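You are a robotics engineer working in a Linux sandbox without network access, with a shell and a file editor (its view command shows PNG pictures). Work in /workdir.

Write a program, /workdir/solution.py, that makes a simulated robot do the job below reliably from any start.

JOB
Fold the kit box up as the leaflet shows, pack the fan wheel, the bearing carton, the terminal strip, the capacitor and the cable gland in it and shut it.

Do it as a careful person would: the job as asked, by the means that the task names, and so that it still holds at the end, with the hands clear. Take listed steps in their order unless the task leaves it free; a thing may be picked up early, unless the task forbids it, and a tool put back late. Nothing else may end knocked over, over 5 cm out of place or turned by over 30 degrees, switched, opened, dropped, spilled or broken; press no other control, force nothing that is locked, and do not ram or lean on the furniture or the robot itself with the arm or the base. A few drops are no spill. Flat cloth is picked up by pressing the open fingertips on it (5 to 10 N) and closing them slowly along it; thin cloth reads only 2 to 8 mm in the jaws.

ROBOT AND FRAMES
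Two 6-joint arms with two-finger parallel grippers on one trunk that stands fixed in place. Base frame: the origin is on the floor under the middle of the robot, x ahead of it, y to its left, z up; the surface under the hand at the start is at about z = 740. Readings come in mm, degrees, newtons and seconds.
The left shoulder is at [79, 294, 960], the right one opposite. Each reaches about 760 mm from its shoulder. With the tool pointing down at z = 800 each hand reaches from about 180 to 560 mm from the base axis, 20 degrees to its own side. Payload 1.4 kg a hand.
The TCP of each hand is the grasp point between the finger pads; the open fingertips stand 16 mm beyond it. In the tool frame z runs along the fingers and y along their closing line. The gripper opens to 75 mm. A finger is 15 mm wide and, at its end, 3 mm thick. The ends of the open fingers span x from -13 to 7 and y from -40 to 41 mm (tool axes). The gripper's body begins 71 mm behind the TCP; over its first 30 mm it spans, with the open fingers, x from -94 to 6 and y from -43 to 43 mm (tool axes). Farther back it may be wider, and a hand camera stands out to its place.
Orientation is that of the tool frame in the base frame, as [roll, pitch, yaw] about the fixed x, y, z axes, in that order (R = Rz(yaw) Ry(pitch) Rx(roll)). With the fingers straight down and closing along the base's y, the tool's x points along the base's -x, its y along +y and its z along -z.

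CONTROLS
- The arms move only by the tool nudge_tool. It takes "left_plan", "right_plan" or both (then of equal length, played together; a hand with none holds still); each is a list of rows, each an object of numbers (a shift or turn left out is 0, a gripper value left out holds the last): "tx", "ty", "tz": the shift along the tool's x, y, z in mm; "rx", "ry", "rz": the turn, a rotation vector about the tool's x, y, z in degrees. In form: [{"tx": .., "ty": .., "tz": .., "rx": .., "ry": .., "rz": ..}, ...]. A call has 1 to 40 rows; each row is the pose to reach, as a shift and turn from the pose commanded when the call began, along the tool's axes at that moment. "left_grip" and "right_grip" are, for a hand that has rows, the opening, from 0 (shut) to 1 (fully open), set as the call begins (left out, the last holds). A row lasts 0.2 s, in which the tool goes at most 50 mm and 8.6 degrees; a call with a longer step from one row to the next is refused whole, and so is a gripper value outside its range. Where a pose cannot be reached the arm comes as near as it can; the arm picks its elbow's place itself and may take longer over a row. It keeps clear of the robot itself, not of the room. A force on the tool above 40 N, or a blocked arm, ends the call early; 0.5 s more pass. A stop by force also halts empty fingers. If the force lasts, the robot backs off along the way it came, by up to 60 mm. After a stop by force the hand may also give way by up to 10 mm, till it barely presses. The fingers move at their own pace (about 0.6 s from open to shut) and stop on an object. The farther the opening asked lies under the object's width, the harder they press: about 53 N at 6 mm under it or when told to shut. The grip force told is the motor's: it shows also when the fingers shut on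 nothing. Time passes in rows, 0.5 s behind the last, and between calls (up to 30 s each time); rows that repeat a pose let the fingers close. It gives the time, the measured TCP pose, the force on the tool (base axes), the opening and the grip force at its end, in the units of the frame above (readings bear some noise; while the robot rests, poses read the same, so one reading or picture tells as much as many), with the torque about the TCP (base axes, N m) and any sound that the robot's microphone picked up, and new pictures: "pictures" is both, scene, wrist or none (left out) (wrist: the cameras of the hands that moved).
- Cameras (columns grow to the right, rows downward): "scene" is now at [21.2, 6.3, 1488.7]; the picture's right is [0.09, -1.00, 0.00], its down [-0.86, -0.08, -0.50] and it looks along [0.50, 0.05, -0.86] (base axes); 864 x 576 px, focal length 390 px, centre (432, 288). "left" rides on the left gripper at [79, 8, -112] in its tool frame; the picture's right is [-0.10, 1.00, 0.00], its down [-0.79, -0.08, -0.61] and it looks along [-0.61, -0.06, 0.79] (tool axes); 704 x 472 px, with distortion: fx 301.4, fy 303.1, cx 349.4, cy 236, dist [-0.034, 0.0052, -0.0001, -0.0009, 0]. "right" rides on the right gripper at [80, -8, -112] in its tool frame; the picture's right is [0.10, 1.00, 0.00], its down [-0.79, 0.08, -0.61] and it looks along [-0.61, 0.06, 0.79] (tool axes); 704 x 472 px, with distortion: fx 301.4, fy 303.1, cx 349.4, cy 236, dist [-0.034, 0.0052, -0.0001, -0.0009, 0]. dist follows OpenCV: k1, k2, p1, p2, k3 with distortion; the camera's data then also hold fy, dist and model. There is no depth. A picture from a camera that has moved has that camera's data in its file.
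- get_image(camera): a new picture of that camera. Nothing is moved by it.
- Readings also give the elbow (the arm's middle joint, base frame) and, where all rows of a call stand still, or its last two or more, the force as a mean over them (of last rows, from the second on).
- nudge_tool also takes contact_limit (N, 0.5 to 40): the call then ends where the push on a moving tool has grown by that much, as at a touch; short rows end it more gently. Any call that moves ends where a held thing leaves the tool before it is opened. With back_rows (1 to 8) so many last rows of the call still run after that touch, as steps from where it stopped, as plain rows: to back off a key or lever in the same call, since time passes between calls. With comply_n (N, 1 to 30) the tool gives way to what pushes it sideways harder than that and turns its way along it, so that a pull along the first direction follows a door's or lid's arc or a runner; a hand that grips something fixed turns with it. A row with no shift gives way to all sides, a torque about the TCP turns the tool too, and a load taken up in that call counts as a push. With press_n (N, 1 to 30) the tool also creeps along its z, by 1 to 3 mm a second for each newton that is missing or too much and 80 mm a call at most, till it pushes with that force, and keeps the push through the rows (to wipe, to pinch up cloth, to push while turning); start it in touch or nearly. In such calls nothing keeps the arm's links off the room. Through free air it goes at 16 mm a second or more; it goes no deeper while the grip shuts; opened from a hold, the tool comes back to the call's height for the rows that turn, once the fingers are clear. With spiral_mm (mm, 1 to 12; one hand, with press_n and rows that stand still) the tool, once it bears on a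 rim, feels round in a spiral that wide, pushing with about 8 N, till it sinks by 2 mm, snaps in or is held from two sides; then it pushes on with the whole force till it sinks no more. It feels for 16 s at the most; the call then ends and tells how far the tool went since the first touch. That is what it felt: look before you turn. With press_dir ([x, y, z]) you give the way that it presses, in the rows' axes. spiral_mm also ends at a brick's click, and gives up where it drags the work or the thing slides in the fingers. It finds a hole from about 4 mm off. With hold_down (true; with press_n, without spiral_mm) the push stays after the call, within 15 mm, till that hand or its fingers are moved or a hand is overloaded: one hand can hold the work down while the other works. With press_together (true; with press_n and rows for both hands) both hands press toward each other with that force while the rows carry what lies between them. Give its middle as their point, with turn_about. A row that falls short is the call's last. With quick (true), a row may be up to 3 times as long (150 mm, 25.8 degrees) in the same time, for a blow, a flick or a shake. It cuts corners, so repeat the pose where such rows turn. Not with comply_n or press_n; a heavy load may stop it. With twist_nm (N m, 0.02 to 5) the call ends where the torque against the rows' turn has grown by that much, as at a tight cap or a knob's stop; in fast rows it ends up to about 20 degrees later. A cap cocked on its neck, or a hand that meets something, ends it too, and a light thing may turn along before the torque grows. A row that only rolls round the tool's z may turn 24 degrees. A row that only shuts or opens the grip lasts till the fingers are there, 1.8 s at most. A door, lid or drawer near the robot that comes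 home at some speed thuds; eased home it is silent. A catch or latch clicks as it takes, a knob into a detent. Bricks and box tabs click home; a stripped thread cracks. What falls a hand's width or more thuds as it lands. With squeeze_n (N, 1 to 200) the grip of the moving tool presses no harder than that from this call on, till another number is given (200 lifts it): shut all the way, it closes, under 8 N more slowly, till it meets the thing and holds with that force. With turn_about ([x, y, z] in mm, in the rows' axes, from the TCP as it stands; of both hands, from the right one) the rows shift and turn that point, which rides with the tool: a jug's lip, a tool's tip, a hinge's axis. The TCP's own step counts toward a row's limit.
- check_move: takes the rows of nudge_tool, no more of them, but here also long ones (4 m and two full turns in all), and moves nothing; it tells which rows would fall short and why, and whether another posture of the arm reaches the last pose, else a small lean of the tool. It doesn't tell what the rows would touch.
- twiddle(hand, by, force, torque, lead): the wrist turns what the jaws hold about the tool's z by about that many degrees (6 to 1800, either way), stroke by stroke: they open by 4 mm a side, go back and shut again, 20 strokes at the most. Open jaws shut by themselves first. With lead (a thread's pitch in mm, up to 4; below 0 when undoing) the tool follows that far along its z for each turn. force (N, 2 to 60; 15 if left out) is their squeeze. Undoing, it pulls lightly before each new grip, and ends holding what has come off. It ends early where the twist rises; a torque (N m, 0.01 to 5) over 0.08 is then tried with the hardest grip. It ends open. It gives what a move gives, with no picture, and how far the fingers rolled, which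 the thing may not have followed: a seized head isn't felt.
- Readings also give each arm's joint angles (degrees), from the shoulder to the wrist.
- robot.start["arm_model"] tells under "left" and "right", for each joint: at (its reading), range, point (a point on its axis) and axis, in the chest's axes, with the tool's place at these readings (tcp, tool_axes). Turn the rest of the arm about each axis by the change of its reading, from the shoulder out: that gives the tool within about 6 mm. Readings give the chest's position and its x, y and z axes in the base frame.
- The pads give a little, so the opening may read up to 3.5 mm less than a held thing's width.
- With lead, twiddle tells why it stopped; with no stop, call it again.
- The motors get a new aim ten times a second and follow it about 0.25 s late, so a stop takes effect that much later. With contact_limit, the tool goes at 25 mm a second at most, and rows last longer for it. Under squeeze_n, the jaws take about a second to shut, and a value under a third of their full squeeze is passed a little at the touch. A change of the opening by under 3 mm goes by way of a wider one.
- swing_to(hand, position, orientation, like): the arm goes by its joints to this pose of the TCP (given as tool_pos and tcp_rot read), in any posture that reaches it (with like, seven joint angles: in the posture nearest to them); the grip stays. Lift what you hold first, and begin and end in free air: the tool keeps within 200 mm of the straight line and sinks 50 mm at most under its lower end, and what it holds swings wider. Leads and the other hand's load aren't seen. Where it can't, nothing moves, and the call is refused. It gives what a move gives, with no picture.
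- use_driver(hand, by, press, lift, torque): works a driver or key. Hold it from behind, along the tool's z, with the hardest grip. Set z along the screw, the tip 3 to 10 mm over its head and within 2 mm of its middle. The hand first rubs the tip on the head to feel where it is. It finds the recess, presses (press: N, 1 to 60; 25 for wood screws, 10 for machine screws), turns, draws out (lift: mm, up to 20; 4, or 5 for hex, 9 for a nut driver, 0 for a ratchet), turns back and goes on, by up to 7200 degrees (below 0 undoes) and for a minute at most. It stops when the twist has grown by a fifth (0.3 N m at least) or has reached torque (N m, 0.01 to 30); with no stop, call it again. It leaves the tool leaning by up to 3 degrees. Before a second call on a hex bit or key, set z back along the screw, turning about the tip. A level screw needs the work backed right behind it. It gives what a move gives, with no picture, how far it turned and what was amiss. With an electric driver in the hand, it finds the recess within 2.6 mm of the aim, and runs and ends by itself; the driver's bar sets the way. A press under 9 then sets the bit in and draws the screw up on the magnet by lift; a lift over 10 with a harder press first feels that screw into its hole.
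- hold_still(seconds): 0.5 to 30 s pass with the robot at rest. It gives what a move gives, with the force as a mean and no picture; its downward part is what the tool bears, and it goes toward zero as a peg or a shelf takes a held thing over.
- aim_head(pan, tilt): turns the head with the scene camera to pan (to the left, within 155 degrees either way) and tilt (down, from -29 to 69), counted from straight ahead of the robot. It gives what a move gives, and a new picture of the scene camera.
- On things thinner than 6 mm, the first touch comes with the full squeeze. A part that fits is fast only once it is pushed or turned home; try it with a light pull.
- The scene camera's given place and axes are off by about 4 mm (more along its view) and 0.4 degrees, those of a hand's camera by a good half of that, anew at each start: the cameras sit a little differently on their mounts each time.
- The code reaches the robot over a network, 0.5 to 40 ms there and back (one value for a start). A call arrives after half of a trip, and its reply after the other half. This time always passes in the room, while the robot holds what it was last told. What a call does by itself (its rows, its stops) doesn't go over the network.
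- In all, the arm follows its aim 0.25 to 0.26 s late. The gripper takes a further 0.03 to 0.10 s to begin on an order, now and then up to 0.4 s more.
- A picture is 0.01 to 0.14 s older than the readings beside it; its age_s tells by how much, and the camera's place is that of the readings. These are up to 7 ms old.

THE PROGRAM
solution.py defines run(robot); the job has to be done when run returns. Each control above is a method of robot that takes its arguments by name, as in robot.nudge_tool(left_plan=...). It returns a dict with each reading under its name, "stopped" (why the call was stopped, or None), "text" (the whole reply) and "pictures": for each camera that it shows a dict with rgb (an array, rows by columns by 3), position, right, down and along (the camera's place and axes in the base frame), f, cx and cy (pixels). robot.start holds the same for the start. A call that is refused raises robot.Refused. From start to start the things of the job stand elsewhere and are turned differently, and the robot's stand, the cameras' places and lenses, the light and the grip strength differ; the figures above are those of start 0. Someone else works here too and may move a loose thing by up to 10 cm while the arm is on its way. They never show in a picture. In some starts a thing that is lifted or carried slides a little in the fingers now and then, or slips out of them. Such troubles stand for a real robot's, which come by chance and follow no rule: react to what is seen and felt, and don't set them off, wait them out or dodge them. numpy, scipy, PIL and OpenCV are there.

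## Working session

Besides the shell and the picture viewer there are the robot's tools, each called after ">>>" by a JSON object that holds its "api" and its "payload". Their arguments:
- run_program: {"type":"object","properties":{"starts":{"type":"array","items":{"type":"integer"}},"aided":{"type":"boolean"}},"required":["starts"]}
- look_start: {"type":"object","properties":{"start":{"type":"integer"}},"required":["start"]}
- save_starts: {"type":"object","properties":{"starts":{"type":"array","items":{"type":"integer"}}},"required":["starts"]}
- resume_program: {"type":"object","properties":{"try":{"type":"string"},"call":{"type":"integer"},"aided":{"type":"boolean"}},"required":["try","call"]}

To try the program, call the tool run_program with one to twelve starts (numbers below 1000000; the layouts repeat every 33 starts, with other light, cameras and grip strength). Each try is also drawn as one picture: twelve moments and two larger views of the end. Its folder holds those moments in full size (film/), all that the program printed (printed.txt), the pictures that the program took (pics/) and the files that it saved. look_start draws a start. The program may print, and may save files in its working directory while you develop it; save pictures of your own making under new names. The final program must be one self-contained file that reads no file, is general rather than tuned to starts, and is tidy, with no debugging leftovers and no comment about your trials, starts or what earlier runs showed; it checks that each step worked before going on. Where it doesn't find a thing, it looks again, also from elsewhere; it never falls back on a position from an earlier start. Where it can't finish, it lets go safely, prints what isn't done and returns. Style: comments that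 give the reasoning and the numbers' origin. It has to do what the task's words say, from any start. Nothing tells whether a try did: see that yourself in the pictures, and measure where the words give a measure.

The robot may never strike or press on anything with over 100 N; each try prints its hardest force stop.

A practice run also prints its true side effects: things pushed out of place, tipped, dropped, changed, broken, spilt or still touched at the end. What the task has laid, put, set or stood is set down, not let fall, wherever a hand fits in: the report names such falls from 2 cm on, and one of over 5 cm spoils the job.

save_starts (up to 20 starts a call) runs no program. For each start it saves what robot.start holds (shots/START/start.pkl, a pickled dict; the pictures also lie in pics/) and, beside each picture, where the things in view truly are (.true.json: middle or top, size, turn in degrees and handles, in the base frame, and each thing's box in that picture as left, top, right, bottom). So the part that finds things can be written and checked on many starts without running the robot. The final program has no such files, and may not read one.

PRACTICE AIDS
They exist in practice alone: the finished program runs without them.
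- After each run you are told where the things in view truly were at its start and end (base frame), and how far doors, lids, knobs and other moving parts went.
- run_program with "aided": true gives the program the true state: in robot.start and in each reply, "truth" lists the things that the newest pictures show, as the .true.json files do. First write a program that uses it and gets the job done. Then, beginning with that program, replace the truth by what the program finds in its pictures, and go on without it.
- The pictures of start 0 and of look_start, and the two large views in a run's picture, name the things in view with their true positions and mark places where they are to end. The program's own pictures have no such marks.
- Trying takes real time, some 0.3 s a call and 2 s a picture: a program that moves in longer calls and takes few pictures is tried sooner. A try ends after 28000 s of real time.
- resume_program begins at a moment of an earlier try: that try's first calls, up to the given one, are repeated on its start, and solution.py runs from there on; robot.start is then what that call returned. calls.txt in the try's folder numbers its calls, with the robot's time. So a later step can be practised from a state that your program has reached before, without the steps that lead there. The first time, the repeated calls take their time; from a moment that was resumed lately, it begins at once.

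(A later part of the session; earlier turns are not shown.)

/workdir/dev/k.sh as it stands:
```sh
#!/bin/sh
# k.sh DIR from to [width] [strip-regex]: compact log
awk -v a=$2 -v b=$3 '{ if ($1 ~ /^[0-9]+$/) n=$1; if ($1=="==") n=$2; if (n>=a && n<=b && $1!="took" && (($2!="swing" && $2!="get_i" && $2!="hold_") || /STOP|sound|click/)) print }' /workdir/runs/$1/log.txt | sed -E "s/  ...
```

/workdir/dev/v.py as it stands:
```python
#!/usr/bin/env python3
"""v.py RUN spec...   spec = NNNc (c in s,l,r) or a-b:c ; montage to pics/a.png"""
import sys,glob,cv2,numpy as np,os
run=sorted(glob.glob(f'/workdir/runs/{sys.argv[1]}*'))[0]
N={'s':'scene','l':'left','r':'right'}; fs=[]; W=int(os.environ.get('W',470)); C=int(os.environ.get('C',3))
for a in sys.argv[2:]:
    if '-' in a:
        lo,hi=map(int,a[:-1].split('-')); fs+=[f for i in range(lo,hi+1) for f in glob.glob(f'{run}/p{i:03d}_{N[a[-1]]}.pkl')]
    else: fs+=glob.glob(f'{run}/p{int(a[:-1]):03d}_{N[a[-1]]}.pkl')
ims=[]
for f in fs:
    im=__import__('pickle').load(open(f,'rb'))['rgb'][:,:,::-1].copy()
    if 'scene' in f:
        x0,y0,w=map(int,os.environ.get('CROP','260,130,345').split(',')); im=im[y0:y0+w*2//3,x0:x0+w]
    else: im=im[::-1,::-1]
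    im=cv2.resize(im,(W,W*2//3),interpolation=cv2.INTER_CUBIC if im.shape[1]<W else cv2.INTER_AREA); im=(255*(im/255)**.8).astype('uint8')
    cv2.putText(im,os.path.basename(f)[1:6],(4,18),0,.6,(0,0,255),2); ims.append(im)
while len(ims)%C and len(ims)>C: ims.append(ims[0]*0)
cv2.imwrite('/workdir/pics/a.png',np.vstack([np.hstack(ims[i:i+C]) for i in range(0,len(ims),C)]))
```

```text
truly, parts that move: kit box right front ear turns from 90 (shut) to 0 (open) degrees: -0 at the start, -28.9 to 144.8 on the way, 89.6 at the end; kit box right side turns from 90 (shut) to 0 (open) degrees: 0 at the start, 0 to 146.9 on the way, 89.8 at the end; kit box right back ear turns from 90 (shut) to 0 (open) degrees: 0 at the start, -28.9 to 153.1 on the way, 89.6 at the end; kit box right lid wing turns from 90 (shut) to 0 (open) degrees: 0 at the start, 0 to 145.1 on the way, 87.6 at the end; kit box front wall turns from 90 (shut) to 0 (open) degrees: -0 at the start, -0.1 to 91.5 on the way, 89.5 at the end; kit box wall top turns from 90 (shut) to 0 (open) degrees: -0 at the start, -0 to 97.6 on the way, 78.8 at the end; kit box back wall turns from 90 (shut) to 0 (open) degrees: -0 at the start, -0.6 to 90.6 on the way, 87.5 at the end; kit box inner wall turns from 90 (shut) to 0 (open) degrees: -0 at the start, -0 to 110.5 on the way, 100.2 at the end
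end (372,3,-91) fw=90 wt=80 iw=99 bw=84 l=103 f=84 ls=89 lfe=90 lbe=90 lw=88 rs=89 rfe=90 rbe=80 rw=88

start 10: the program ran to its end; ended at 824 s after 445 calls; force stops 0; side effects: none; picture: runs/090_start10/film.png
truly, at the start (base frame, mm): kit box middle [359.0, -109.0, 741.0], turned -117.0 degrees; fan wheel middle [344.0, -401.0, 749.0], turned 96.0 degrees; kit box inside top [361.0, -110.0, 743.0], turned -117.0 degrees; bearing carton middle [466.0, 81.0, 748.0], turned 30.0 degrees; terminal strip middle [276.0, 195.0, 751.0], turned -175.0 degrees; capacitor middle [216.0, 107.0, 749.0], turned -19.0 degrees; cable gland middle [281.0, -354.0, 751.0], turned 32.0 degrees; kit box left front ear middle [337.0, 52.0, 741.0], turned to -0.0 degrees (shut 90.0, open 0.0); kit box inner wall middle [234.0, -46.0, 741.0], turned to -0.0 degrees (shut 90.0, open 0.0); kit box wall top middle [256.0, -58.0, 741.0], turned to -0.0 degrees (shut 90.0, open 0.0); kit box front wall middle [279.0, -69.0, 741.0], turned to -0.0 degrees (shut 90.0, open 0.0); kit box right side middle [299.0, -229.0, 741.0], turned to 0.0 degrees (shut 90.0, open 0.0); kit box left side middle [419.0, 10.0, 741.0], turned to 0.0 degrees (shut 90.0, open 0.0); kit box right back ear middle [378.0, -269.0, 741.0], turned to 0.0 degrees (shut 90.0, open 0.0); kit box right front ear middle [217.0, -188.0, 741.0], turned to -0.0 degrees (shut 90.0, open 0.0); kit box right lid wing middle [461.0, -299.0, 741.0], turned to 0.0 degrees (shut 90.0, open 0.0)
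truly, at the end (base frame, mm): kit box middle [373.0, -9.0, 741.0], turned -179.0 degrees; fan wheel middle [309.0, -9.0, 752.0], turned 162.0 degrees; kit box inside top [373.0, -11.0, 743.0], turned -179.0 degrees; bearing carton middle [370.0, 9.0, 751.0], turned -89.0 degrees; cable gland middle [363.0, -40.0, 754.0], turned 64.0 degrees; kit box right back ear middle [288.0, -74.0, 764.0], turned to 89.4 degrees (shut 90.0, open 0.0)
truly, parts that move: kit box left front ear turns from 90 (shut) to 0 (open) degrees: -0 at the start, -27 to 143.1 on the way, 89.6 at the end; kit box inner wall turns from 90 (shut) to 0 (open) degrees: -0 at the start, -0 to 110.1 on the way, 100 at the end; kit box wall top turns from 90 (shut) to 0 (open) degrees: -0 at the start, -0 to 97.6 on the way, 78.9 at the end; kit box front wall turns from 90 (shut) to 0 (open) degrees: -0 at the start, -0.1 to 92.2 on the way, 89.5 at the end; kit box right side turns from 90 (shut) to 0 (open) degrees: 0 at the start, 0 to 145 on the way, 89.8 at the end; kit box left side turns from 90 (shut) to 0 (open) degrees: 0 at the start, 0 to 145.8 on the way, 89.8 at the end; kit box right back ear turns from 90 (shut) to 0 (open) degrees: 0 at the start, -24.7 to 155.9 on the way, 89.4 at the end; kit box right front ear turns from 90 (shut) to 0 (open) degrees: -0 at the start, -24.7 to 145.2 on the way, 89.6 at the end
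packing the fan wheel: stopped in row 21 (right hand): the held thing left the tool; the commanded pose is now the measured one; looking again
end (375,-17,-89) fw=90 wt=80 iw=99 bw=85 l=89 f=85 ls=89 lfe=90 lbe=79 lw=89 rs=89 rfe=90 rbe=92 rw=88

start 22: the program ran to its end; ended at 872 s after 492 calls; force stops 0; side effects: none; picture: runs/090_start22/film.png
truly, at the start (base frame, mm): kit box middle [357.0, -150.0, 741.0], turned -100.0 degrees; fan wheel middle [432.0, -461.0, 749.0], turned -139.0 degrees; kit box inside top [359.0, -150.0, 743.0], turned -100.0 degrees; bearing carton middle [468.0, 291.0, 748.0], turned -92.0 degrees; terminal strip middle [496.0, 214.0, 751.0], turned -76.0 degrees; capacitor middle [239.0, 185.0, 749.0], turned -16.0 degrees; cable gland middle [335.0, -437.0, 751.0], turned -87.0 degrees; kit box right side middle [333.0, -282.0, 741.0], turned to 0.0 degrees (shut 90.0, open 0.0); kit box right back ear middle [421.0, -298.0, 741.0], turned to 0.0 degrees (shut 90.0, open 0.0); kit box right lid wing middle [508.0, -303.0, 741.0], turned to 0.0 degrees (shut 90.0, open 0.0); kit box right front ear middle [243.0, -266.0, 741.0], turned to -0.0 degrees (shut 90.0, open 0.0); kit box back wall middle [445.0, -166.0, 741.0], turned to -0.0 degrees (shut 90.0, open 0.0); kit box lid middle [528.0, -181.0, 741.0], turned to -0.0 degrees (shut 90.0, open 0.0); kit box front wall middle [269.0, -134.0, 741.0], turned to -0.0 degrees (shut 90.0, open 0.0); kit box wall top middle [244.0, -130.0, 741.0], turned to -0.0 degrees (shut 90.0, open 0.0); kit box inner wall middle [219.0, -125.0, 741.0], turned to -0.0 degrees (shut 90.0, open 0.0)
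truly, at the end (base frame, mm): kit box middle [307.0, 4.0, 741.0], turned -84.0 degrees; fan wheel middle [426.0, -530.0, 749.0], turned -137.0 degrees; kit box inside top [309.0, 4.0, 743.0], turned -84.0 degrees; bearing carton middle [468.0, 291.0, 748.0], turned -92.0 degrees; terminal strip middle [496.0, 214.0, 751.0], turned -76.0 degrees; capacitor middle [323.0, 202.0, 749.0], turned -21.0 degrees; cable gland middle [335.0, -437.0, 751.0], turned -87.0 degrees; kit box left lid wing middle [407.0, 123.0, 834.0], turned to 86.3 degrees (shut 90.0, open 0.0); kit box left side middle [295.0, 115.0, 764.0], turned to 89.5 degrees (shut 90.0, open 0.0); kit box right side middle [319.0, -107.0, 764.0], turned to 89.5 degrees (shut 90.0, open 0.0); kit box right lid wing middle [430.0, -92.0, 834.0], turned to 86.1 degrees (shut 90.0, open 0.0); kit box left back ear middle [361.0, 96.0, 764.0], turned to 90.1 degrees (shut 90.0, open 0.0)
truly, parts that move: kit box right side turns from 90 (shut) to 0 (open) degrees: 0 at the start, 0 to 144.9 on the way, 89.5 at the end; kit box right back ear turns from 90 (shut) to 0 (open) degrees: 0 at the start, -24.3 to 154 on the way, 89.8 at the end; kit box right lid wing turns from 90 (shut) to 0 (open) degrees: 0 at the start, 0 to 145.4 on the way, 86.1 at the end; kit box right front ear turns from 90 (shut) to 0 (open) degrees: -0 at the start, -24.3 to 146.1 on the way, 89.6 at the end; kit box back wall turns from 90 (shut) to 0 (open) degrees: -0 at the start, -0.6 to 90.5 on the way, 36.8 at the end; kit box lid turns from 90 (shut) to 0 (open) degrees: -0 at the start, -2.3 to 59 on the way, 30.2 at the end; kit box front wall turns from 90 (shut) to 0 (open) degrees: -0 at the start, -0 to 92.9 on the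 way, 89.5 at the end; kit box wall top turns from 90 (shut) to 0 (open) degrees: -0 at the start, -0 to 98.3 on the way, 79.3 at the end
moving the box: left hand out of reach, approached as far as the arm can; looking again
moving the box: left hand out of reach, approached as far as the arm can; looking again
packing the fan wheel: the fan wheel is not in the fingers; looking again
packing the fan wheel: the right hand cannot reach; looking again
packing the fan wheel: the right hand cannot reach; looking again
packing the fan wheel: the right hand cannot reach; looking again
packing the fan wheel: the right hand cannot reach; looking again
packing the fan wheel: the right hand cannot reach; looking again
FAILED pack the fan wheel @432 call 492 Trouble('packing the fan wheel did not work')
end (294,8,6) fw=90 wt=80 iw=99 bw=25 l=41 f=60 ls=89 lfe=90 lbe=91 lw=87 rs=89 rfe=90 rbe=91 rw=87

start 0: the program ran to its end; ended at 509 s after 286 calls; force stops 0; side effects: none; picture: runs/090_start0/film.png
truly, at the start (base frame, mm): kit box middle [486.0, -15.0, 741.0], turned 85.0 degrees; fan wheel middle [401.0, -261.0, 749.0], turned -123.0 degrees; kit box inside top [484.0, -15.0, 743.0], turned 85.0 degrees; bearing carton middle [472.0, 406.0, 748.0], turned 70.0 degrees; terminal strip middle [313.0, 348.0, 751.0], turned -77.0 degrees; capacitor middle [537.0, 262.0, 749.0], turned 109.0 degrees; cable gland middle [499.0, -220.0, 751.0], turned 36.0 degrees; kit box right lid wing middle [321.0, 123.0, 741.0], turned to 0.0 degrees (shut 90.0, open 0.0); kit box right back ear middle [409.0, 126.0, 741.0], turned to 0.0 degrees (shut 90.0, open 0.0); kit box left lid wing middle [301.0, -123.0, 741.0], turned to 0.0 degrees (shut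 90.0, open 0.0); kit box lid flap middle [234.0, 6.0, 741.0], turned to -0.0 degrees (shut 90.0, open 0.0); kit box lid middle [313.0, 0.0, 741.0], turned to -0.0 degrees (shut 90.0, open 0.0); kit box right side middle [497.0, 119.0, 741.0], turned to 0.0 degrees (shut 90.0, open 0.0); kit box left back ear middle [387.0, -141.0, 741.0], turned to 0.0 degrees (shut 90.0, open 0.0); kit box back wall middle [397.0, -7.0, 741.0], turned to -0.0 degrees (shut 90.0, open 0.0); kit box left side middle [475.0, -148.0, 741.0], turned to 0.0 degrees (shut 90.0, open 0.0)
truly, at the end (base frame, mm): kit box middle [400.0, 7.0, 742.0], turned -119.0 degrees; fan wheel middle [412.0, -348.0, 749.0], turned -132.0 degrees; kit box inside top [401.0, 6.0, 743.0], turned -119.0 degrees; bearing carton middle [472.0, 406.0, 748.0], turned 70.0 degrees; terminal strip middle [313.0, 348.0, 751.0], turned -77.0 degrees; capacitor middle [537.0, 262.0, 749.0], turned 109.0 degrees; cable gland middle [470.0, -400.0, 751.0], turned 22.0 degrees; kit box right lid wing middle [493.0, -187.0, 742.0], turned to 1.1 degrees (shut 90.0, open 0.0); kit box left front ear middle [384.0, 115.0, 768.0], turned to 83.9 degrees (shut 90.0, open 0.0); kit box right side middle [344.0, -93.0, 764.0], turned to 83.1 degrees (shut 90.0, open 0.0); kit box right back ear middle [413.0, -102.0, 767.0], turned to 87.9 degrees (shut 90.0, open 0.0)
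truly, parts that move: kit box right lid wing turns from 90 (shut) to 0 (open) degrees: 0 at the start, 0 to 1.3 on the way, 1.1 at the end; kit box right back ear turns from 90 (shut) to 0 (open) degrees: 0 at the start, -30.4 to 151.3 on the way, 87.9 at the end; kit box left lid wing turns from 90 (shut) to 0 (open) degrees: 0 at the start, 0 to 0.6 on the way, 0.6 at the end; kit box lid flap turns from 90 (shut) to 0 (open) degrees: -0 at the start, -0 to 0.7 on the way, 0.7 at the end; kit box lid turns from 90 (shut) to 0 (open) degrees: -0 at the start, -0.1 to 0.2 on the way, 0 at the end; kit box right side turns from 90 (shut) to 0 (open) degrees: 0 at the start, 0 to 147.2 on the way, 83.1 at the end; kit box left back ear turns from 90 (shut) to 0 (open) degrees: 0 at the start, -15.5 to 155.1 on the way, 90.2 at the end; kit box back wall turns from 90 (shut) to 0 (open) degrees: -0 at the start, -0.3 to 0.2 on the way, -0 at the end
moving the box: left hand out of reach, approached as far as the arm can; looking again
moving the box: stopped in row 15 (left hand): the arm was blocked (hand on something outside); the commanded pose is now the measured one; looking again
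moving the box: left hand out of reach, approached as far as the arm can; looking again
moving the box: left hand out of reach, approached as far as the arm can; looking again
moving the box: stopped in row 4 (left hand): the arm was blocked (hand on something outside); the commanded pose is now the measured one; looking again
moving the box: left hand out of reach, approached as far as the arm can; looking again
FAILED turn the front wall to the left hand @207 call 286 Trouble('moving the box did not work')
end (405,5,-29) ls=84 lfe=82 lbe=92 rs=84 rfe=82 rbe=90

start 21: the program ran to its end; ended at 840 s after 449 calls; force stops 0; side effects: none; picture: runs/090_start21/film.png
truly, at the start (base frame, mm): kit box middle [324.0, -2.0, 741.0], turned -81.0 degrees; fan wheel middle [307.0, -311.0, 749.0], turned 71.0 degrees; kit box inside top [326.0, -2.0, 743.0], turned -81.0 degrees; bearing carton middle [261.0, 240.0, 748.0], turned -170.0 degrees; terminal strip middle [446.0, 263.0, 751.0], turned -51.0 degrees; capacitor middle [332.0, 380.0, 749.0], turned -91.0 degrees; cable gland middle [476.0, -187.0, 751.0], turned -19.0 degrees; kit box right side middle [345.0, -135.0, 741.0], turned to 0.0 degrees (shut 90.0, open 0.0); kit box right front ear middle [254.0, -149.0, 741.0], turned to -0.0 degrees (shut 90.0, open 0.0); kit box right back ear middle [433.0, -121.0, 741.0], turned to 0.0 degrees (shut 90.0, open 0.0); kit box front wall middle [236.0, -16.0, 741.0], turned to -0.0 degrees (shut 90.0, open 0.0); kit box wall top middle [211.0, -20.0, 741.0], turned to -0.0 degrees (shut 90.0, open 0.0); kit box back wall middle [413.0, 12.0, 741.0], turned to -0.0 degrees (shut 90.0, open 0.0); kit box inner wall middle [186.0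, -24.0, 741.0], turned to -0.0 degrees (shut 90.0, open 0.0); kit box left side middle [304.0, 130.0, 741.0], turned to 0.0 degrees (shut 90.0, open 0.0); kit box left back ear middle [391.0, 144.0, 741.0], turned to 0.0 degrees (shut 90.0, open 0.0)
truly, at the end (base frame, mm): kit box middle [369.0, -1.0, 741.0], turned 179.0 degrees; kit box inside top [369.0, -3.0, 743.0], turned 179.0 degrees; terminal strip middle [423.0, 19.0, 754.0], turned 178.0 degrees; cable gland middle [358.0, -36.0, 754.0], turned -54.0 degrees
truly, parts that move: kit box right side turns from 90 (shut) to 0 (open) degrees: 0 at the start, 0 to 144.3 on the way, 90.2 at the end; kit box right front ear turns from 90 (shut) to 0 (open) degrees: -0 at the start, -22.9 to 145.3 on the way, 89.6 at the end; kit box right back ear turns from 90 (shut) to 0 (open) degrees: 0 at the start, -22.9 to 152.8 on the way, 89.4 at the end; kit box front wall turns from 90 (shut) to 0 (open) degrees: -0 at the start, -0.1 to 92.2 on the way, 89.5 at the end; kit box wall top turns from 90 (shut) to 0 (open) degrees: -0 at the start, -0 to 98 on the way, 80.1 at the end; kit box back wall turns from 90 (shut) to 0 (open) degrees: -0 at the start, -0.5 to 90.6 on the way, 87.3 at the end; kit box inner wall turns from 90 (shut) to 0 (open) degrees: -0 at the start, -0 to 110.7 on the way, 99.3 at the end; kit box left side turns from 90 (shut) to 0 (open) degrees: 0 at the start, 0 to 146.3 on the way, 89.6 at the end
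end (374,2,-92) fw=90 wt=80 iw=99 bw=84 l=104 f=84 ls=89 lfe=90 lbe=84 lw=88 rs=89 rfe=90 rbe=85 rw=88

start 23: the program ran to its end; ended at 567 s after 306 calls; force stops 0; side effects: none; picture: runs/090_start23/film.png
truly, at the start (base frame, mm): kit box middle [440.0, -118.0, 741.0], turned -111.0 degrees; fan wheel middle [702.0, -385.0, 749.0], turned -123.0 degrees; kit box inside top [441.0, -118.0, 743.0], turned -111.0 degrees; bearing carton middle [393.0, 163.0, 748.0], turned 145.0 degrees; terminal strip middle [484.0, 90.0, 751.0], turned 81.0 degrees; capacitor middle [533.0, 191.0, 749.0], turned 174.0 degrees; cable gland middle [404.0, -322.0, 751.0], turned 166.0 degrees; kit box right front ear middle [305.0, -209.0, 741.0], turned to -0.0 degrees (shut 90.0, open 0.0); kit box wall top middle [332.0, -76.0, 741.0], turned to -0.0 degrees (shut 90.0, open 0.0); kit box inner wall middle [309.0, -67.0, 741.0], turned to -0.0 degrees (shut 90.0, open 0.0); kit box front wall middle [356.0, -85.0, 741.0], turned to -0.0 degrees (shut 90.0, open 0.0); kit box right side middle [391.0, -243.0, 741.0], turned to 0.0 degrees (shut 90.0, open 0.0); kit box left front ear middle [403.0, 41.0, 741.0], turned to -0.0 degrees (shut 90.0, open 0.0); kit box right back ear middle [474.0, -275.0, 741.0], turned to 0.0 degrees (shut 90.0, open 0.0); kit box back wall middle [523.0, -150.0, 741.0], turned to -0.0 degrees (shut 90.0, open 0.0); kit box left side middle [488.0, 7.0, 741.0], turned to 0.0 degrees (shut 90.0, open 0.0)
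truly, at the end (base frame, mm): kit box middle [396.0, -15.0, 741.0], turned -173.0 degrees; fan wheel middle [493.0, -358.0, 749.0], turned -132.0 degrees; kit box inside top [396.0, -17.0, 743.0], turned -173.0 degrees; bearing carton middle [408.0, 238.0, 748.0], turned 171.0 degrees; terminal strip middle [490.0, 286.0, 751.0], turned 178.0 degrees; capacitor middle [533.0, 191.0, 749.0], turned 174.0 degrees; cable gland middle [412.0, -341.0, 751.0], turned 159.0 degrees; kit box lid flap middle [425.0, -267.0, 742.0], turned to 0.6 degrees (shut 90.0, open 0.0); kit box right lid wing middle [293.0, -204.0, 742.0], turned to 0.4 degrees (shut 90.0, open 0.0); kit box lid middle [416.0, -188.0, 742.0], turned to -0.1 degrees (shut 90.0, open 0.0); kit box right back ear middle [318.0, -89.0, 764.0], turned to 87.4 degrees (shut 90.0, open 0.0); kit box left lid wing middle [539.0, -176.0, 742.0], turned to 0.4 degrees (shut 90.0, open 0.0)
truly, parts that move: kit box right front ear turns from 90 (shut) to 0 (open) degrees: -0 at the start, -27.9 to 146 on the way, 89.6 at the end; kit box wall top turns from 90 (shut) to 0 (open) degrees: -0 at the start, -0 to 97.6 on the way, 88.6 at the end; kit box inner wall turns from 90 (shut) to 0 (open) degrees: -0 at the start, -0 to 111.7 on the way, 90.5 at the end; kit box front wall turns from 90 (shut) to 0 (open) degrees: -0 at the start, -0.1 to 91.3 on the way, 89.3 at the end; kit box right side turns from 90 (shut) to 0 (open) degrees: 0 at the start, 0 to 146.6 on the way, 89.2 at the end; kit box left front ear turns from 90 (shut) to 0 (open) degrees: -0 at the start, -27.9 to 140.8 on the way, 89.6 at the end; kit box right back ear turns from 90 (shut) to 0 (open) degrees: 0 at the start, -27.9 to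 152.2 on the way, 87.4 at the end; kit box back wall turns from 90 (shut) to 0 (open) degrees: -0 at the start, -0.7 to 0.3 on the way, 0.1 at the end
FAILED roll the front wall over @235 call 306 Trouble('rolling the front wall did not work')
end (388,-16,-84) fw=85 wt=5 iw=92 ls=92 lfe=90 lbe=91 rs=85 rfe=90 rbe=91

start 24: the program ran to its end; ended at 534 s after 300 calls; force stops 0; side effects: none; picture: runs/090_start24/film.png
truly, at the start (base frame, mm): kit box middle [432.0, -49.0, 741.0], turned -102.0 degrees; fan wheel middle [413.0, -278.0, 749.0], turned 116.0 degrees; kit box inside top [434.0, -49.0, 743.0], turned -102.0 degrees; bearing carton middle [393.0, 166.0, 748.0], turned -161.0 degrees; terminal strip middle [513.0, 188.0, 751.0], turned -127.0 degrees; capacitor middle [420.0, 260.0, 749.0], turned -102.0 degrees; cable gland middle [552.0, -279.0, 751.0], turned 13.0 degrees; kit box left front ear middle [371.0, 101.0, 741.0], turned to -0.0 degrees (shut 90.0, open 0.0); kit box left side middle [460.0, 82.0, 741.0], turned to 0.0 degrees (shut 90.0, open 0.0); kit box wall top middle [319.0, -25.0, 741.0], turned to -0.0 degrees (shut 90.0, open 0.0); kit box inner wall middle [295.0, -19.0, 741.0], turned to -0.0 degrees (shut 90.0, open 0.0); kit box front wall middle [345.0, -30.0, 741.0], turned to -0.0 degrees (shut 90.0, open 0.0); kit box left back ear middle [547.0, 63.0, 741.0], turned to 0.0 degrees (shut 90.0, open 0.0); kit box back wall middle [519.0, -68.0, 741.0], turned to -0.0 degrees (shut 90.0, open 0.0); kit box left lid wing middle [630.0, 35.0, 741.0], turned to 0.0 degrees (shut 90.0, open 0.0); kit box right front ear middle [314.0, -161.0, 741.0], turned to -0.0 degrees (shut 90.0,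 open 0.0)
truly, at the end (base frame, mm): kit box middle [333.0, 9.0, 741.0], turned -91.0 degrees; fan wheel middle [427.0, -348.0, 749.0], turned 108.0 degrees; kit box inside top [335.0, 9.0, 743.0], turned -91.0 degrees; bearing carton middle [327.0, 236.0, 748.0], turned 169.0 degrees; terminal strip middle [513.0, 188.0, 751.0], turned -127.0 degrees; capacitor middle [420.0, 260.0, 749.0], turned -102.0 degrees; cable gland middle [552.0, -279.0, 751.0], turned 13.0 degrees; kit box left side middle [336.0, 121.0, 764.0], turned to 88.7 degrees (shut 90.0, open 0.0); kit box right side middle [331.0, -102.0, 764.0], turned to 90.2 degrees (shut 90.0, open 0.0); kit box left front ear middle [272.0, 94.0, 765.0], turned to 89.6 degrees (shut 90.0, open 0.0); kit box left back ear middle [399.0, 94.0, 764.0], turned to 88.1 degrees (shut 90.0, open 0.0)
truly, parts that move: kit box left front ear turns from 90 (shut) to 0 (open) degrees: -0 at the start, -27.9 to 144.7 on the way, 89.6 at the end; kit box left side turns from 90 (shut) to 0 (open) degrees: 0 at the start, 0 to 146.6 on the way, 88.7 at the end; kit box wall top turns from 90 (shut) to 0 (open) degrees: -0 at the start, -0 to 97.3 on the way, 78.7 at the end; kit box inner wall turns from 90 (shut) to 0 (open) degrees: -0 at the start, -0 to 110.7 on the way, 100.2 at the end; kit box front wall turns from 90 (shut) to 0 (open) degrees: -0 at the start, -0.1 to 91.3 on the way, 89.5 at the end; kit box left back ear turns from 90 (shut) to 0 (open) degrees: 0 at the start, -27.9 to 152.2 on the way, 88.1 at the end; kit box back wall turns from 90 (shut) to 0 (open) degrees: -0 at the start, -0.7 to 6.5 on the way, 5.9 at the end; kit box left lid wing turns from 90 (shut) to 0 (open) degrees: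 0 at the start, 0 to 0.5 on the way, 0.5 at the end
bending the back wall: stopped in row 12 (left hand): the held thing left the tool; the commanded pose is now the measured one; looking again
raising the lid: there is no card between the fingers; looking again
raising the lid: there is no card between the fingers; looking again
raising the lid: the right hand cannot reach; looking again
FAILED raise the back wall and the lid @260 call 300 Trouble('raising the lid did not work')
end (329,11,-1) fw=90 wt=80 iw=99 bw=6 ls=89 lfe=90 lbe=88 rs=89 rfe=90 rbe=88

start 25: the program ran to its end; ended at 936 s after 498 calls; force stops 1, the hardest at 40 N; side effects: none; picture: runs/090_start25/film.png
truly, at the start (base frame, mm): kit box middle [362.0, -146.0, 741.0], turned -108.0 degrees; fan wheel middle [384.0, -498.0, 749.0], turned -6.0 degrees; kit box inside top [364.0, -146.0, 743.0], turned -108.0 degrees; bearing carton middle [383.0, 243.0, 748.0], turned -66.0 degrees; terminal strip middle [423.0, 46.0, 751.0], turned -92.0 degrees; capacitor middle [278.0, 97.0, 749.0], turned -98.0 degrees; cable gland middle [290.0, -385.0, 751.0], turned -75.0 degrees; kit box left front ear middle [316.0, 10.0, 741.0], turned to -0.0 degrees (shut 90.0, open 0.0); kit box inner wall middle [228.0, -103.0, 741.0], turned to -0.0 degrees (shut 90.0, open 0.0); kit box wall top middle [252.0, -111.0, 741.0], turned to -0.0 degrees (shut 90.0, open 0.0); kit box front wall middle [277.0, -119.0, 741.0], turned to -0.0 degrees (shut 90.0, open 0.0); kit box left side middle [403.0, -18.0, 741.0], turned to 0.0 degrees (shut 90.0, open 0.0); kit box right side middle [321.0, -274.0, 741.0], turned to 0.0 degrees (shut 90.0, open 0.0); kit box right back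 ear middle [405.0, -301.0, 741.0], turned to 0.0 degrees (shut 90.0, open 0.0); kit box left back ear middle [487.0, -46.0, 741.0], turned to 0.0 degrees (shut 90.0, open 0.0); kit box right front ear middle [234.0, -245.0, 741.0], turned to -0.0 degrees (shut 90.0, open 0.0)
truly, at the end (base frame, mm): kit box middle [379.0, 17.0, 741.0], turned 178.0 degrees; fan wheel middle [313.0, 18.0, 752.0], turned 22.0 degrees; kit box inside top [379.0, 16.0, 743.0], turned 178.0 degrees; bearing carton middle [374.0, 33.0, 751.0], turned 90.0 degrees; terminal strip middle [433.0, 37.0, 754.0], turned 178.0 degrees; capacitor middle [423.0, -13.0, 752.0], turned 178.0 degrees; cable gland middle [368.0, -20.0, 754.0], turned -47.0 degrees; kit box lid middle [377.0, -60.0, 836.0], turned to 54.2 degrees (shut 90.0, open 0.0)
truly, parts that move: kit box left front ear turns from 90 (shut) to 0 (open) degrees: -0 at the start, -27.9 to 145.7 on the way, 89.6 at the end; kit box inner wall turns from 90 (shut) to 0 (open) degrees: -0 at the start, -0 to 112.7 on the way, 99.7 at the end; kit box wall top turns from 90 (shut) to 0 (open) degrees: -0 at the start, -0 to 98 on the way, 79.2 at the end; kit box front wall turns from 90 (shut) to 0 (open) degrees: -0 at the start, -0 to 91.6 on the way, 89.5 at the end; kit box left side turns from 90 (shut) to 0 (open) degrees: 0 at the start, 0 to 146.2 on the way, 88.8 at the end; kit box right side turns from 90 (shut) to 0 (open) degrees: 0 at the start, 0 to 146.4 on the way, 89.5 at the end; kit box right back ear turns from 90 (shut) to 0 (open) degrees: 0 at the start, -27.9 to 153.2 on the way, 89.1 at the end; kit box left back ear turns from 90 (shut) to 0 (open) degrees: 0 at the start, -27.9 to 155.8 on the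 way, 88.3 at the end
setting the capacitor aside: stopped in row 16 (left hand): the held thing left the tool; the commanded pose is now the measured one; looking again
setting the terminal strip aside: the terminal strip is not in the fingers; looking again
rolling the front wall: stopped in row 11 (left hand): the force on the tool passed its limit at 40 N (the readings are from after the stop); the commanded pose is now the measured one; looking again
FAILED shut the lid @422 call 498 Trouble('shutting the lid did not work')
end (373,11,-92) fw=90 wt=80 iw=99 bw=54 l=50 f=37 ls=89 lfe=90 lbe=89 lw=87 rs=89 rfe=90 rbe=77 rw=87

start 26: the program ran to its end; ended at 898 s after 480 calls; force stops 0; side effects: none; picture: runs/090_start26/film.png
truly, at the start (base frame, mm): kit box middle [466.0, -18.0, 741.0], turned -74.0 degrees; fan wheel middle [532.0, -219.0, 749.0], turned 82.0 degrees; kit box inside top [467.0, -18.0, 743.0], turned -74.0 degrees; bearing carton middle [300.0, 209.0, 748.0], turned -75.0 degrees; terminal strip middle [469.0, 200.0, 751.0], turned 104.0 degrees; capacitor middle [538.0, 335.0, 749.0], turned -156.0 degrees; cable gland middle [645.0, -217.0, 751.0], turned 67.0 degrees; kit box left front ear middle [341.0, 86.0, 741.0], turned to -0.0 degrees (shut 90.0, open 0.0); kit box left side middle [430.0, 111.0, 741.0], turned to 0.0 degrees (shut 90.0, open 0.0); kit box wall top middle [355.0, -49.0, 741.0], turned to -0.0 degrees (shut 90.0, open 0.0); kit box front wall middle [380.0, -42.0, 741.0], turned to -0.0 degrees (shut 90.0, open 0.0); kit box inner wall middle [330.0, -56.0, 741.0], turned to -0.0 degrees (shut 90.0, open 0.0); kit box left back ear middle [515.0, 134.0, 741.0], turned to 0.0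 degrees (shut 90.0, open 0.0); kit box back wall middle [552.0, 6.0, 741.0], turned to -0.0 degrees (shut 90.0, open 0.0); kit box left lid wing middle [602.0, 148.0, 741.0], turned to 0.0 degrees (shut 90.0, open 0.0); kit box right front ear middle [413.0, -172.0, 741.0], turned to -0.0 degrees (shut 90.0, open 0.0)
truly, at the end (base frame, mm): kit box middle [371.0, 5.0, 741.0], turned 179.0 degrees; fan wheel middle [309.0, 6.0, 752.0], turned 103.0 degrees; kit box inside top [371.0, 4.0, 743.0], turned 179.0 degrees; terminal strip middle [427.0, 25.0, 754.0], turned -2.0 degrees; cable gland middle [363.0, -32.0, 754.0], turned 80.0 degrees
truly, parts that move: kit box left front ear turns from 90 (shut) to 0 (open) degrees: -0 at the start, -22.4 to 142.3 on the way, 89.6 at the end; kit box left side turns from 90 (shut) to 0 (open) degrees: 0 at the start, 0 to 144.1 on the way, 88.8 at the end; kit box wall top turns from 90 (shut) to 0 (open) degrees: -0 at the start, -0 to 97.5 on the way, 77.9 at the end; kit box front wall turns from 90 (shut) to 0 (open) degrees: -0 at the start, -0.1 to 91.9 on the way, 89.5 at the end; kit box inner wall turns from 90 (shut) to 0 (open) degrees: -0 at the start, -0 to 110.1 on the way, 101 at the end; kit box left back ear turns from 90 (shut) to 0 (open) degrees: 0 at the start, -22.4 to 152.1 on the way, 90 at the end; kit box back wall turns from 90 (shut) to 0 (open) degrees: -0 at the start, -0.6 to 90.6 on the way, 87.7 at the end; kit box left lid wing turns from 90 (shut) to 0 (open) degrees: 0 at the start, 0 to 146.1 on the way, 87.6 at the end
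end (373,4,-91) fw=90 wt=80 iw=99 bw=84 l=97 f=84 ls=89 lfe=90 lbe=79 lw=88 rs=89 rfe=90 rbe=89 rw=88
```

```bash
cd /workdir; sh dev/k.sh 090_start14 205 262 175 'aim|ls=[0-9]* |rs=[0-9]* ' | head -52; grep OBS runs/090_start23/log.txt | tail -5 | cut -c1-170
```

```text
  OBS (380,-29,-83) ag0.96  ERR x-3 y-1 h-0
== 205 bend the front wall
207 tip_over_wall:1371 |r [25 -112 20] got[24.1 -111.7 21.8] F[-1 -1 0] jaw35.4
209 hold_down:1200 |l [-85 12 12] got[-83 10.7 13.1] F[0 0 0] jaw0.1
210 hold_down:1201 |l [-85 12 3] got[-89.2 7.5 1.7] F[1 0 -24] jaw0.1
211 tip_over_wall:1373 |r [25 -112 20] got[23.8 -112.2 21.6] F[0 1 -3] jaw2.1
212 check
213 tip_over_wall:1376 |r [-14 -112 78] got[-16.8 -112.2 80.1] F[-4 1 2] jaw2.1
215 tip_over_wall:1378 |r [7 -112 59] got[4.4 -111.6 61.8] F[-1 0 -1] jaw2.1
216 tip_over_wall:1379 |l [-85 12 3] got[-85 9.4 6.4] F[1 2 -3] jaw0.1
217 tip_over_wall:1380 |l [-135 12 103] got[-134.2 8.1 98.7] F[-1 -1 1] jaw0.1
218 tip_over_wall:1381 |r [25 -112 20] got[23.2 -110.4 22.4] F[1 0 0] jaw2.1
219 tip_over_wall:1382 |r [25 -112 20] got[23.9 -111 21.9] F[0 1 0] jaw29.8
220 tip_over_wall:1383 |r [73 -112 84] got[73.9 -115.1 80.4] F[0 -1 0] jaw29.8
  OBS (381,-27,-83) fw=20 ag0.96  ERR x-3 y-1 h-0
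== 223 roll the front wall over
226 hold_down:1200 |r [40 0 12] got[39.6 0.6 15.5] F[0 0 -1] jaw12.5
227 hold_down:1201 |r [40 0 3] got[41.7 -5.8 2.1] F[-1 2 -22] jaw12.4
228 roll_front:1401 |l [-177 0 22] got[-174.9 1.3 25.5] F[-1 -1 -1] jaw0.1
229 roll_front:1402 |l [-104 0 79] got[-89.3 2.4 85.7] rot[1 -4 0] F[3 -1 -4] jaw0.1
230 roll_front:1405 |l [-82 0 84] got[-69.4 2.3 82 ] rot[1 -3 0] F[5 1 -2] jaw47.1
231 roll_front:1407 |l [-66 0 11] got[-72.1 3.1 13.3] rot[1 2 0] F[-6 -2 -9] jaw48.0
232 roll_front:1409 |l [-63 0 12] got[-62.3 2.7 15 ] F[0 -1 -3] jaw8.2
234 roll_front:1413 |l [-63 0 11] got[-62.6 2.8 14.5] F[2 -1 -5] jaw8.7
235 roll_front:1414 |l [-63 0 6] got[-63.9 2 10.8] F[1 1 -28] jaw8.8 heard: click, click
237 roll_front:1416 |l [-63 0 6] got[-62.8 2.6 12.7] F[2 1 -8] jaw8.8
238 roll_front:1417 |l [-63 0 6] got[-65.4 2.5 2.8] F[2 1 -5] jaw39.9
239 roll_front:1418 |l [-63 0 75] got[-66.3 -0.8 70.2] F[0 0 0] jaw40.0
240 roll_front:1419 |r [40 0 3] got[41.4 -1.7 6.6] F[1 0 -2] jaw12.5
241 roll_front:1419 |r [40 0 95] got[41.1 -2 92.2] F[0 0 1] jaw12.5
  OBS (381,-27,-83) fw=86 wt=3 iw=90 ag0.96  ERR x-3 y-1 h-0 rbe+4
247 hold_down:1200 |r [40 0 12] got[38.7 -0.4 15.2] F[0 0 0] jaw12.5
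248 hold_down:1201 |r [40 0 3] got[40.3 -7.3 2.1] F[-2 0 -23] jaw12.4
249 roll_front:1401 |l [-176 0 22] got[-175.8 1.8 24 ] F[0 0 -2] jaw0.2
250 roll_front:1402 |l [-104 0 79] got[-75.1 6.7 84.6] rot[2 -6 0] F[0 1 0] jaw0.2
251 roll_front:1405 |l [-82 0 84] got[-40.6 7.6 87.2] rot[2 -9 0] F[1 1 -1] jaw48.3
252 roll_front:1407 |l [-66 0 11] got[-86.1 -5.9 5.2] rot[-1 5 -1] F[-5 -1 -7] jaw48.7
253 roll_front:1409 |l [-62 0 12] got[-65.5 -5.1 3.9] F[2 3 3] jaw8.3
255 roll_front:1413 |l [-62 0 11] got[-65.6 -4.5 3.5] F[1 2 -1] jaw9.1
256 roll_front:1414 |l [-62 0 6] got[-66 -5.4 1.1] F[1 2 -25] jaw9.1
258 roll_front:1416 |l [-62 0 6] got[-65.5 -4.2 3.3] F[0 1 -5] jaw9.1
259 roll_front:1417 |l [-62 0 6] got[-67.2 -5.7 4 ] F[0 1 0] jaw39.6
260 roll_front:1418 |l [-62 0 75] got[-64 -0.8 71.9] F[0 0 1] jaw39.6
261 roll_front:1419 |r [40 0 3] got[38.3 -1.8 7.1] F[0 2 -1] jaw12.5
262 roll_front:1419 |r [40 0 95] got[39.6 -2.2 90.7] F[0 1 2] jaw12.5
  OBS (387,-25,-83) ls=85 lfe=83 lbe=92 rs=80 rfe=83 rbe=90 ag0.94  ERR x-8 y-1 h-0
  OBS (387,-22,-83) fw=20 ls=85 lfe=81 lbe=91 rs=84 rfe=82 rbe=90 ag0.95  ERR x-8 y-1 h-0
  OBS (387,-21,-83) fw=85 wt=6 iw=92 ls=92 lfe=90 lbe=89 rs=85 rfe=90 rbe=91 ag0.95  ERR x-8 y-2 h-0
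  OBS (387,-20,-83) fw=86 wt=4 iw=92 ls=92 lfe=90 lbe=93 rs=85 rfe=90 rbe=91 ag0.94  ERR x-8 y-2 h-0 rbe+4
  OBS (388,-16,-84) fw=85 wt=5 iw=92 ls=92 lfe=90 lbe=91 rs=85 rfe=90 rbe=91 ag0.95  ERR x-8 y-1 h-1
```

```bash
cd /workdir && ls runs/090_start14/p2*scene* runs/090_start23/p2[3-9]*scene* | tr '\n' ' '; CROP=320,220,240 W=660 C=2 python dev/v.py 090_start14 223-270s
```

```text
runs/090_start14/p205_scene.pkl runs/090_start14/p223_scene.pkl runs/090_start14/p244_scene.pkl runs/090_start14/p269_scene.pkl runs/090_start14/p294_scene.pkl runs/090_start23/p235_scene.pkl runs/090_start23/p256_scene.pkl runs/090_start23/p281_scene.pkl 
```

View /workdir/pics/a.png

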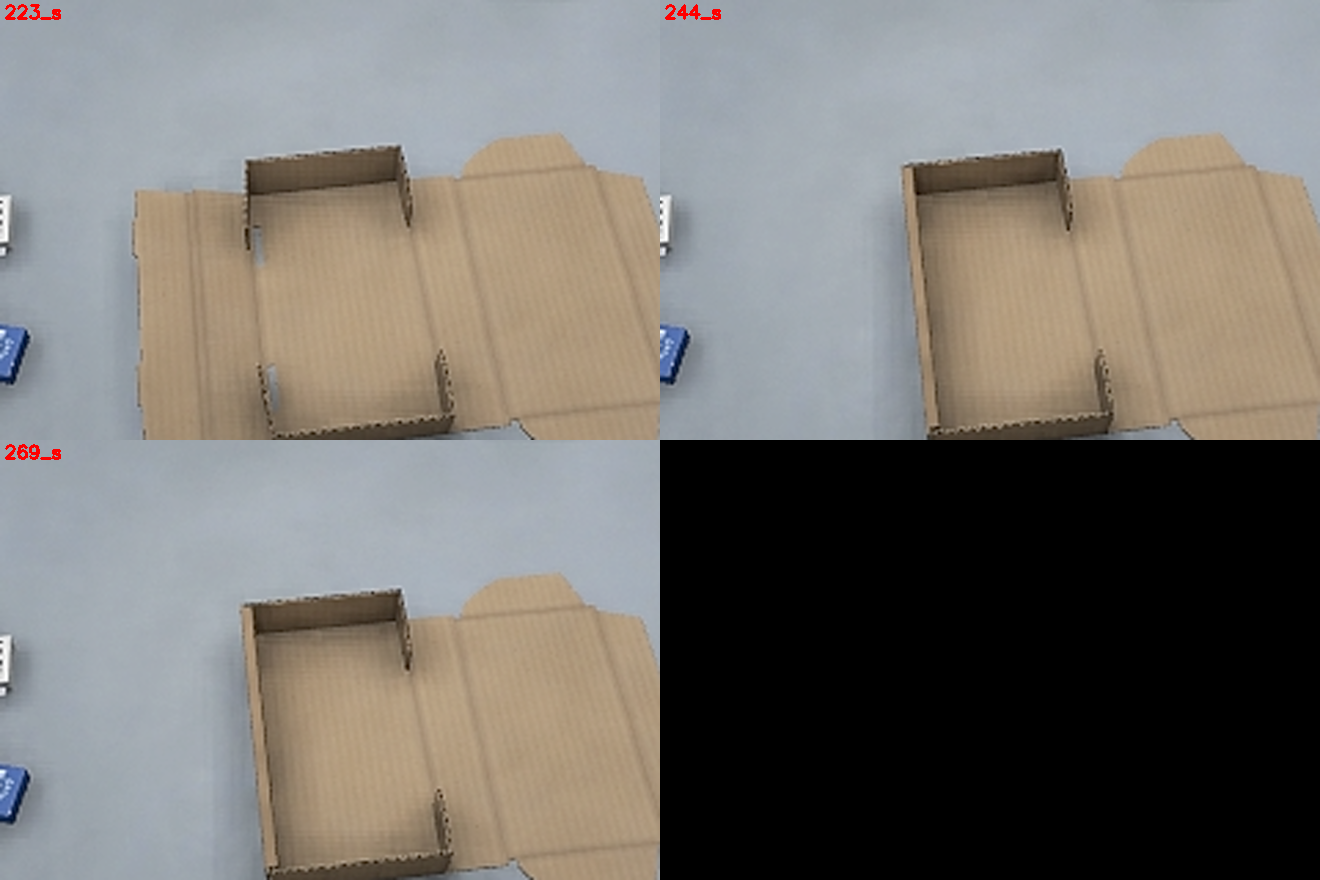

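```bash
cd /workdir && for d in runs/08[5-7]_* runs/090_*; do awk -v d=${d#runs/} '/^== /{on=/roll the front/} on&&/click/{s=s" ["$1" "$3" "gsub(/click/,"")"]"} on&&/OBS/{s=s" "$3","$4","$5} END{if(s)print d,s}' $d/log.txt; done | sed 's/roll_front//g' | cut -c1-170 | head -50; grep -h click runs/090_*/log.txt | grep -v roll_front | cut -c1-120 | head
```

```text
086_start1  [235 :1276 2] fw=87,wt=79,iw=100
086_start11  [230 :1276 2] fw=86,wt=79,iw=100
086_start12  [233 :1276 2] fw=88,wt=4,iw=80 fw=87,wt=78,iw=98
086_start15  [248 :1276 2] fw=86,wt=79,iw=100
086_start3  [211 :1276 2] fw=87,wt=8,iw=38 fw=86,wt=78,iw=99
086_start5  [251 :1276 2] fw=87,wt=78,iw=98
086_start6  [278 :1276 2] fw=86,wt=5,iw=89 fw=86,wt=78,iw=99
086_start7  [255 :1276 2] fw=86,wt=79,iw=100
086_start9  [244 :1276 2] fw=85,wt=80,iw=101
087_start10  [237 :1402 2] fw=86,wt=79,iw=100
087_start13  [264 :1402 2] fw=86,wt=78,iw=99
087_start14  [237 :1402 2] fw=86,wt=79,iw=100
087_start16  [248 :1402 2] fw=87,wt=78,iw=99
087_start17  [250 :1402 2] fw=86,wt=79,iw=99
087_start18  [255 :1402 2] fw=87,wt=78,iw=99
087_start19  [226 :1402 2] fw=86,wt=79,iw=100
087_start20  [276 :1402 2] fw=87,wt=78,iw=99
087_start3  [219 :1402 2] fw=86,wt=78,iw=99
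087_start6  [295 :1402 2] fw=86,wt=79,iw=99
087_start8  [257 :1402 2] fw=87,wt=79,iw=99
090_start10  [237 :1414 2] fw=86,wt=80,iw=100
090_start14  [235 :1414 2] fw=86,wt=3,iw=90 fw=86,wt=3,iw=90 fw=86,wt=3,iw=90
090_start18  [255 :1414 2] fw=87,wt=79,iw=99
090_start19  [227 :1414 2] fw=86,wt=79,iw=100
090_start21  [232 :1414 2] fw=86,wt=79,iw=100
090_start22  [320 :1414 2] fw=86,wt=79,iw=100
090_start23  [247 :1414 2] fw=85,wt=6,iw=92 fw=86,wt=4,iw=92 fw=85,wt=5,iw=92
090_start24  [225 :1414 2] fw=87,wt=79,iw=100
090_start25  [243 :1414 2] fw=85,wt=79,iw=99
090_start26  [263 :1414 2] fw=87,wt=79,iw=100
090_start8  [266 :1414 2] fw=87,wt=79,iw=100
```

```bash
cd /workdir && sh dev/k.sh 090_start0 205 240 260 'aim|ls=[0-9]* |rs=[0-9]* |jaw0.[0-9]' | head -36; CROP=250,170,360 W=450 C=3 python dev/v.py 090_start0 205-290s
```

```text
205 straighten_side:1306 |l [0 142 90] got[-2 142.1 87.7] F[0 0 1] 
  OBS (380,-10,-0) ag0.97  ERR x+5 y-2 h-0 rfe-4
== 207 straighten the right side
== 207 turn the front wall to the left hand
209 slide_box:1232 |r [-91 -15 12] got[-90.6 -13.2 14.4] F[1 0 -1] 
211 slide_box:1232 |l [165 45 12] got[166.1 43.7 15.3] F[0 0 0] 
212 slide_box:1233 |l [165 45 3] got[159.4 45.9 -1.1] F[-1 1 -9]  |r [-91 -15 3] got[-91.7 -18.1 4.8] F[0 1 -11] 
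213 slide_box:1234 |l [8 -175 3] got[159.3 -37.7 5.6] rot[5 -7 1] F[2 0 -1]  |r [-2 87 3] got[-85.4 37.3 6.1] F[0 -1 -1]  STOP stopped in row 15 (left hand): the arm was blocked (hand on something outside); the commanded pose is now the measured one
215 let_go:1730 |l [159 -38 6] got[162.1 -39.3 7.2] F[-1 1 1] jaw14.0
217 let_go:1730 |r [-85 37 6] got[-85.2 37.2 6.1] F[0 0 -1] jaw14.0
218 let_go:1737 |l [147 -31 103] got[148.6 -30.7 107.8] F[2 -1 1] jaw14.0
219 let_go:1737 |r [-85 18 102] got[-85.7 16 88.3] F[-1 1 0] jaw14.0 right hand out of reach, : row 6 (row 6: the arm would meet the other arm; short by 10.0 mm and 0.0 degrees)
220 let_go:1742 |r [-86 16 168] got[-85.8 16.1 88.3] F[1 0 1] jaw14.0 right hand out of reach, : row 1 (row 1: the arm would meet the other arm; short by 20.0 mm and 0.0 degrees)
  OBS (383,-5,-18) ag0.95  ERR x+5 y-2 h+0
225 slide_box:1232 |r [-91 -15 12] got[-90.4 -13.9 14.1] F[0 -1 -1] 
227 slide_box:1232 |l [165 45 12] got[163.8 45.8 9.9] F[2 -1 0] 
228 slide_box:1233 |l [165 45 3] got[159.3 45.1 -1.1] F[-2 1 -9]  |r [-91 -15 3] got[-92.4 -18.8 4.5] F[1 3 -13] 
229 slide_box:1234 |l [65 -169 3] got[165.7 18.8 0.4] rot[8 1 1] F[2 -5 -8]  |r [-33 75 3] got[-95.1 1.9 5.5] F[1 5 -10]  left hand out of reach, : row 4 (row 4: the arm would meet the other arm; short by 4.0 mm and 0.0 degrees)
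231 let_go:1730 |l [166 19 0] got[173.1 23 6.4] F[-2 1 0] jaw13.5
233 let_go:1730 |r [-93 10 6] got[-91.7 10.6 7.5] F[1 0 -1] jaw14.1
234 let_go:1737 |l [154 23 99] got[156.2 24.6 106.5] F[3 -1 1] jaw13.6
235 let_go:1737 |r [-87 -10 101] got[-87 -10.8 97.6] F[-1 -2 1] jaw14.1
  OBS (388,3,-24) ag0.94  ERR x+5 y-2 h+0
240 slide_box:1232 |r [-91 -15 12] got[-91.2 -14.1 14.5] F[1 0 0] 
```

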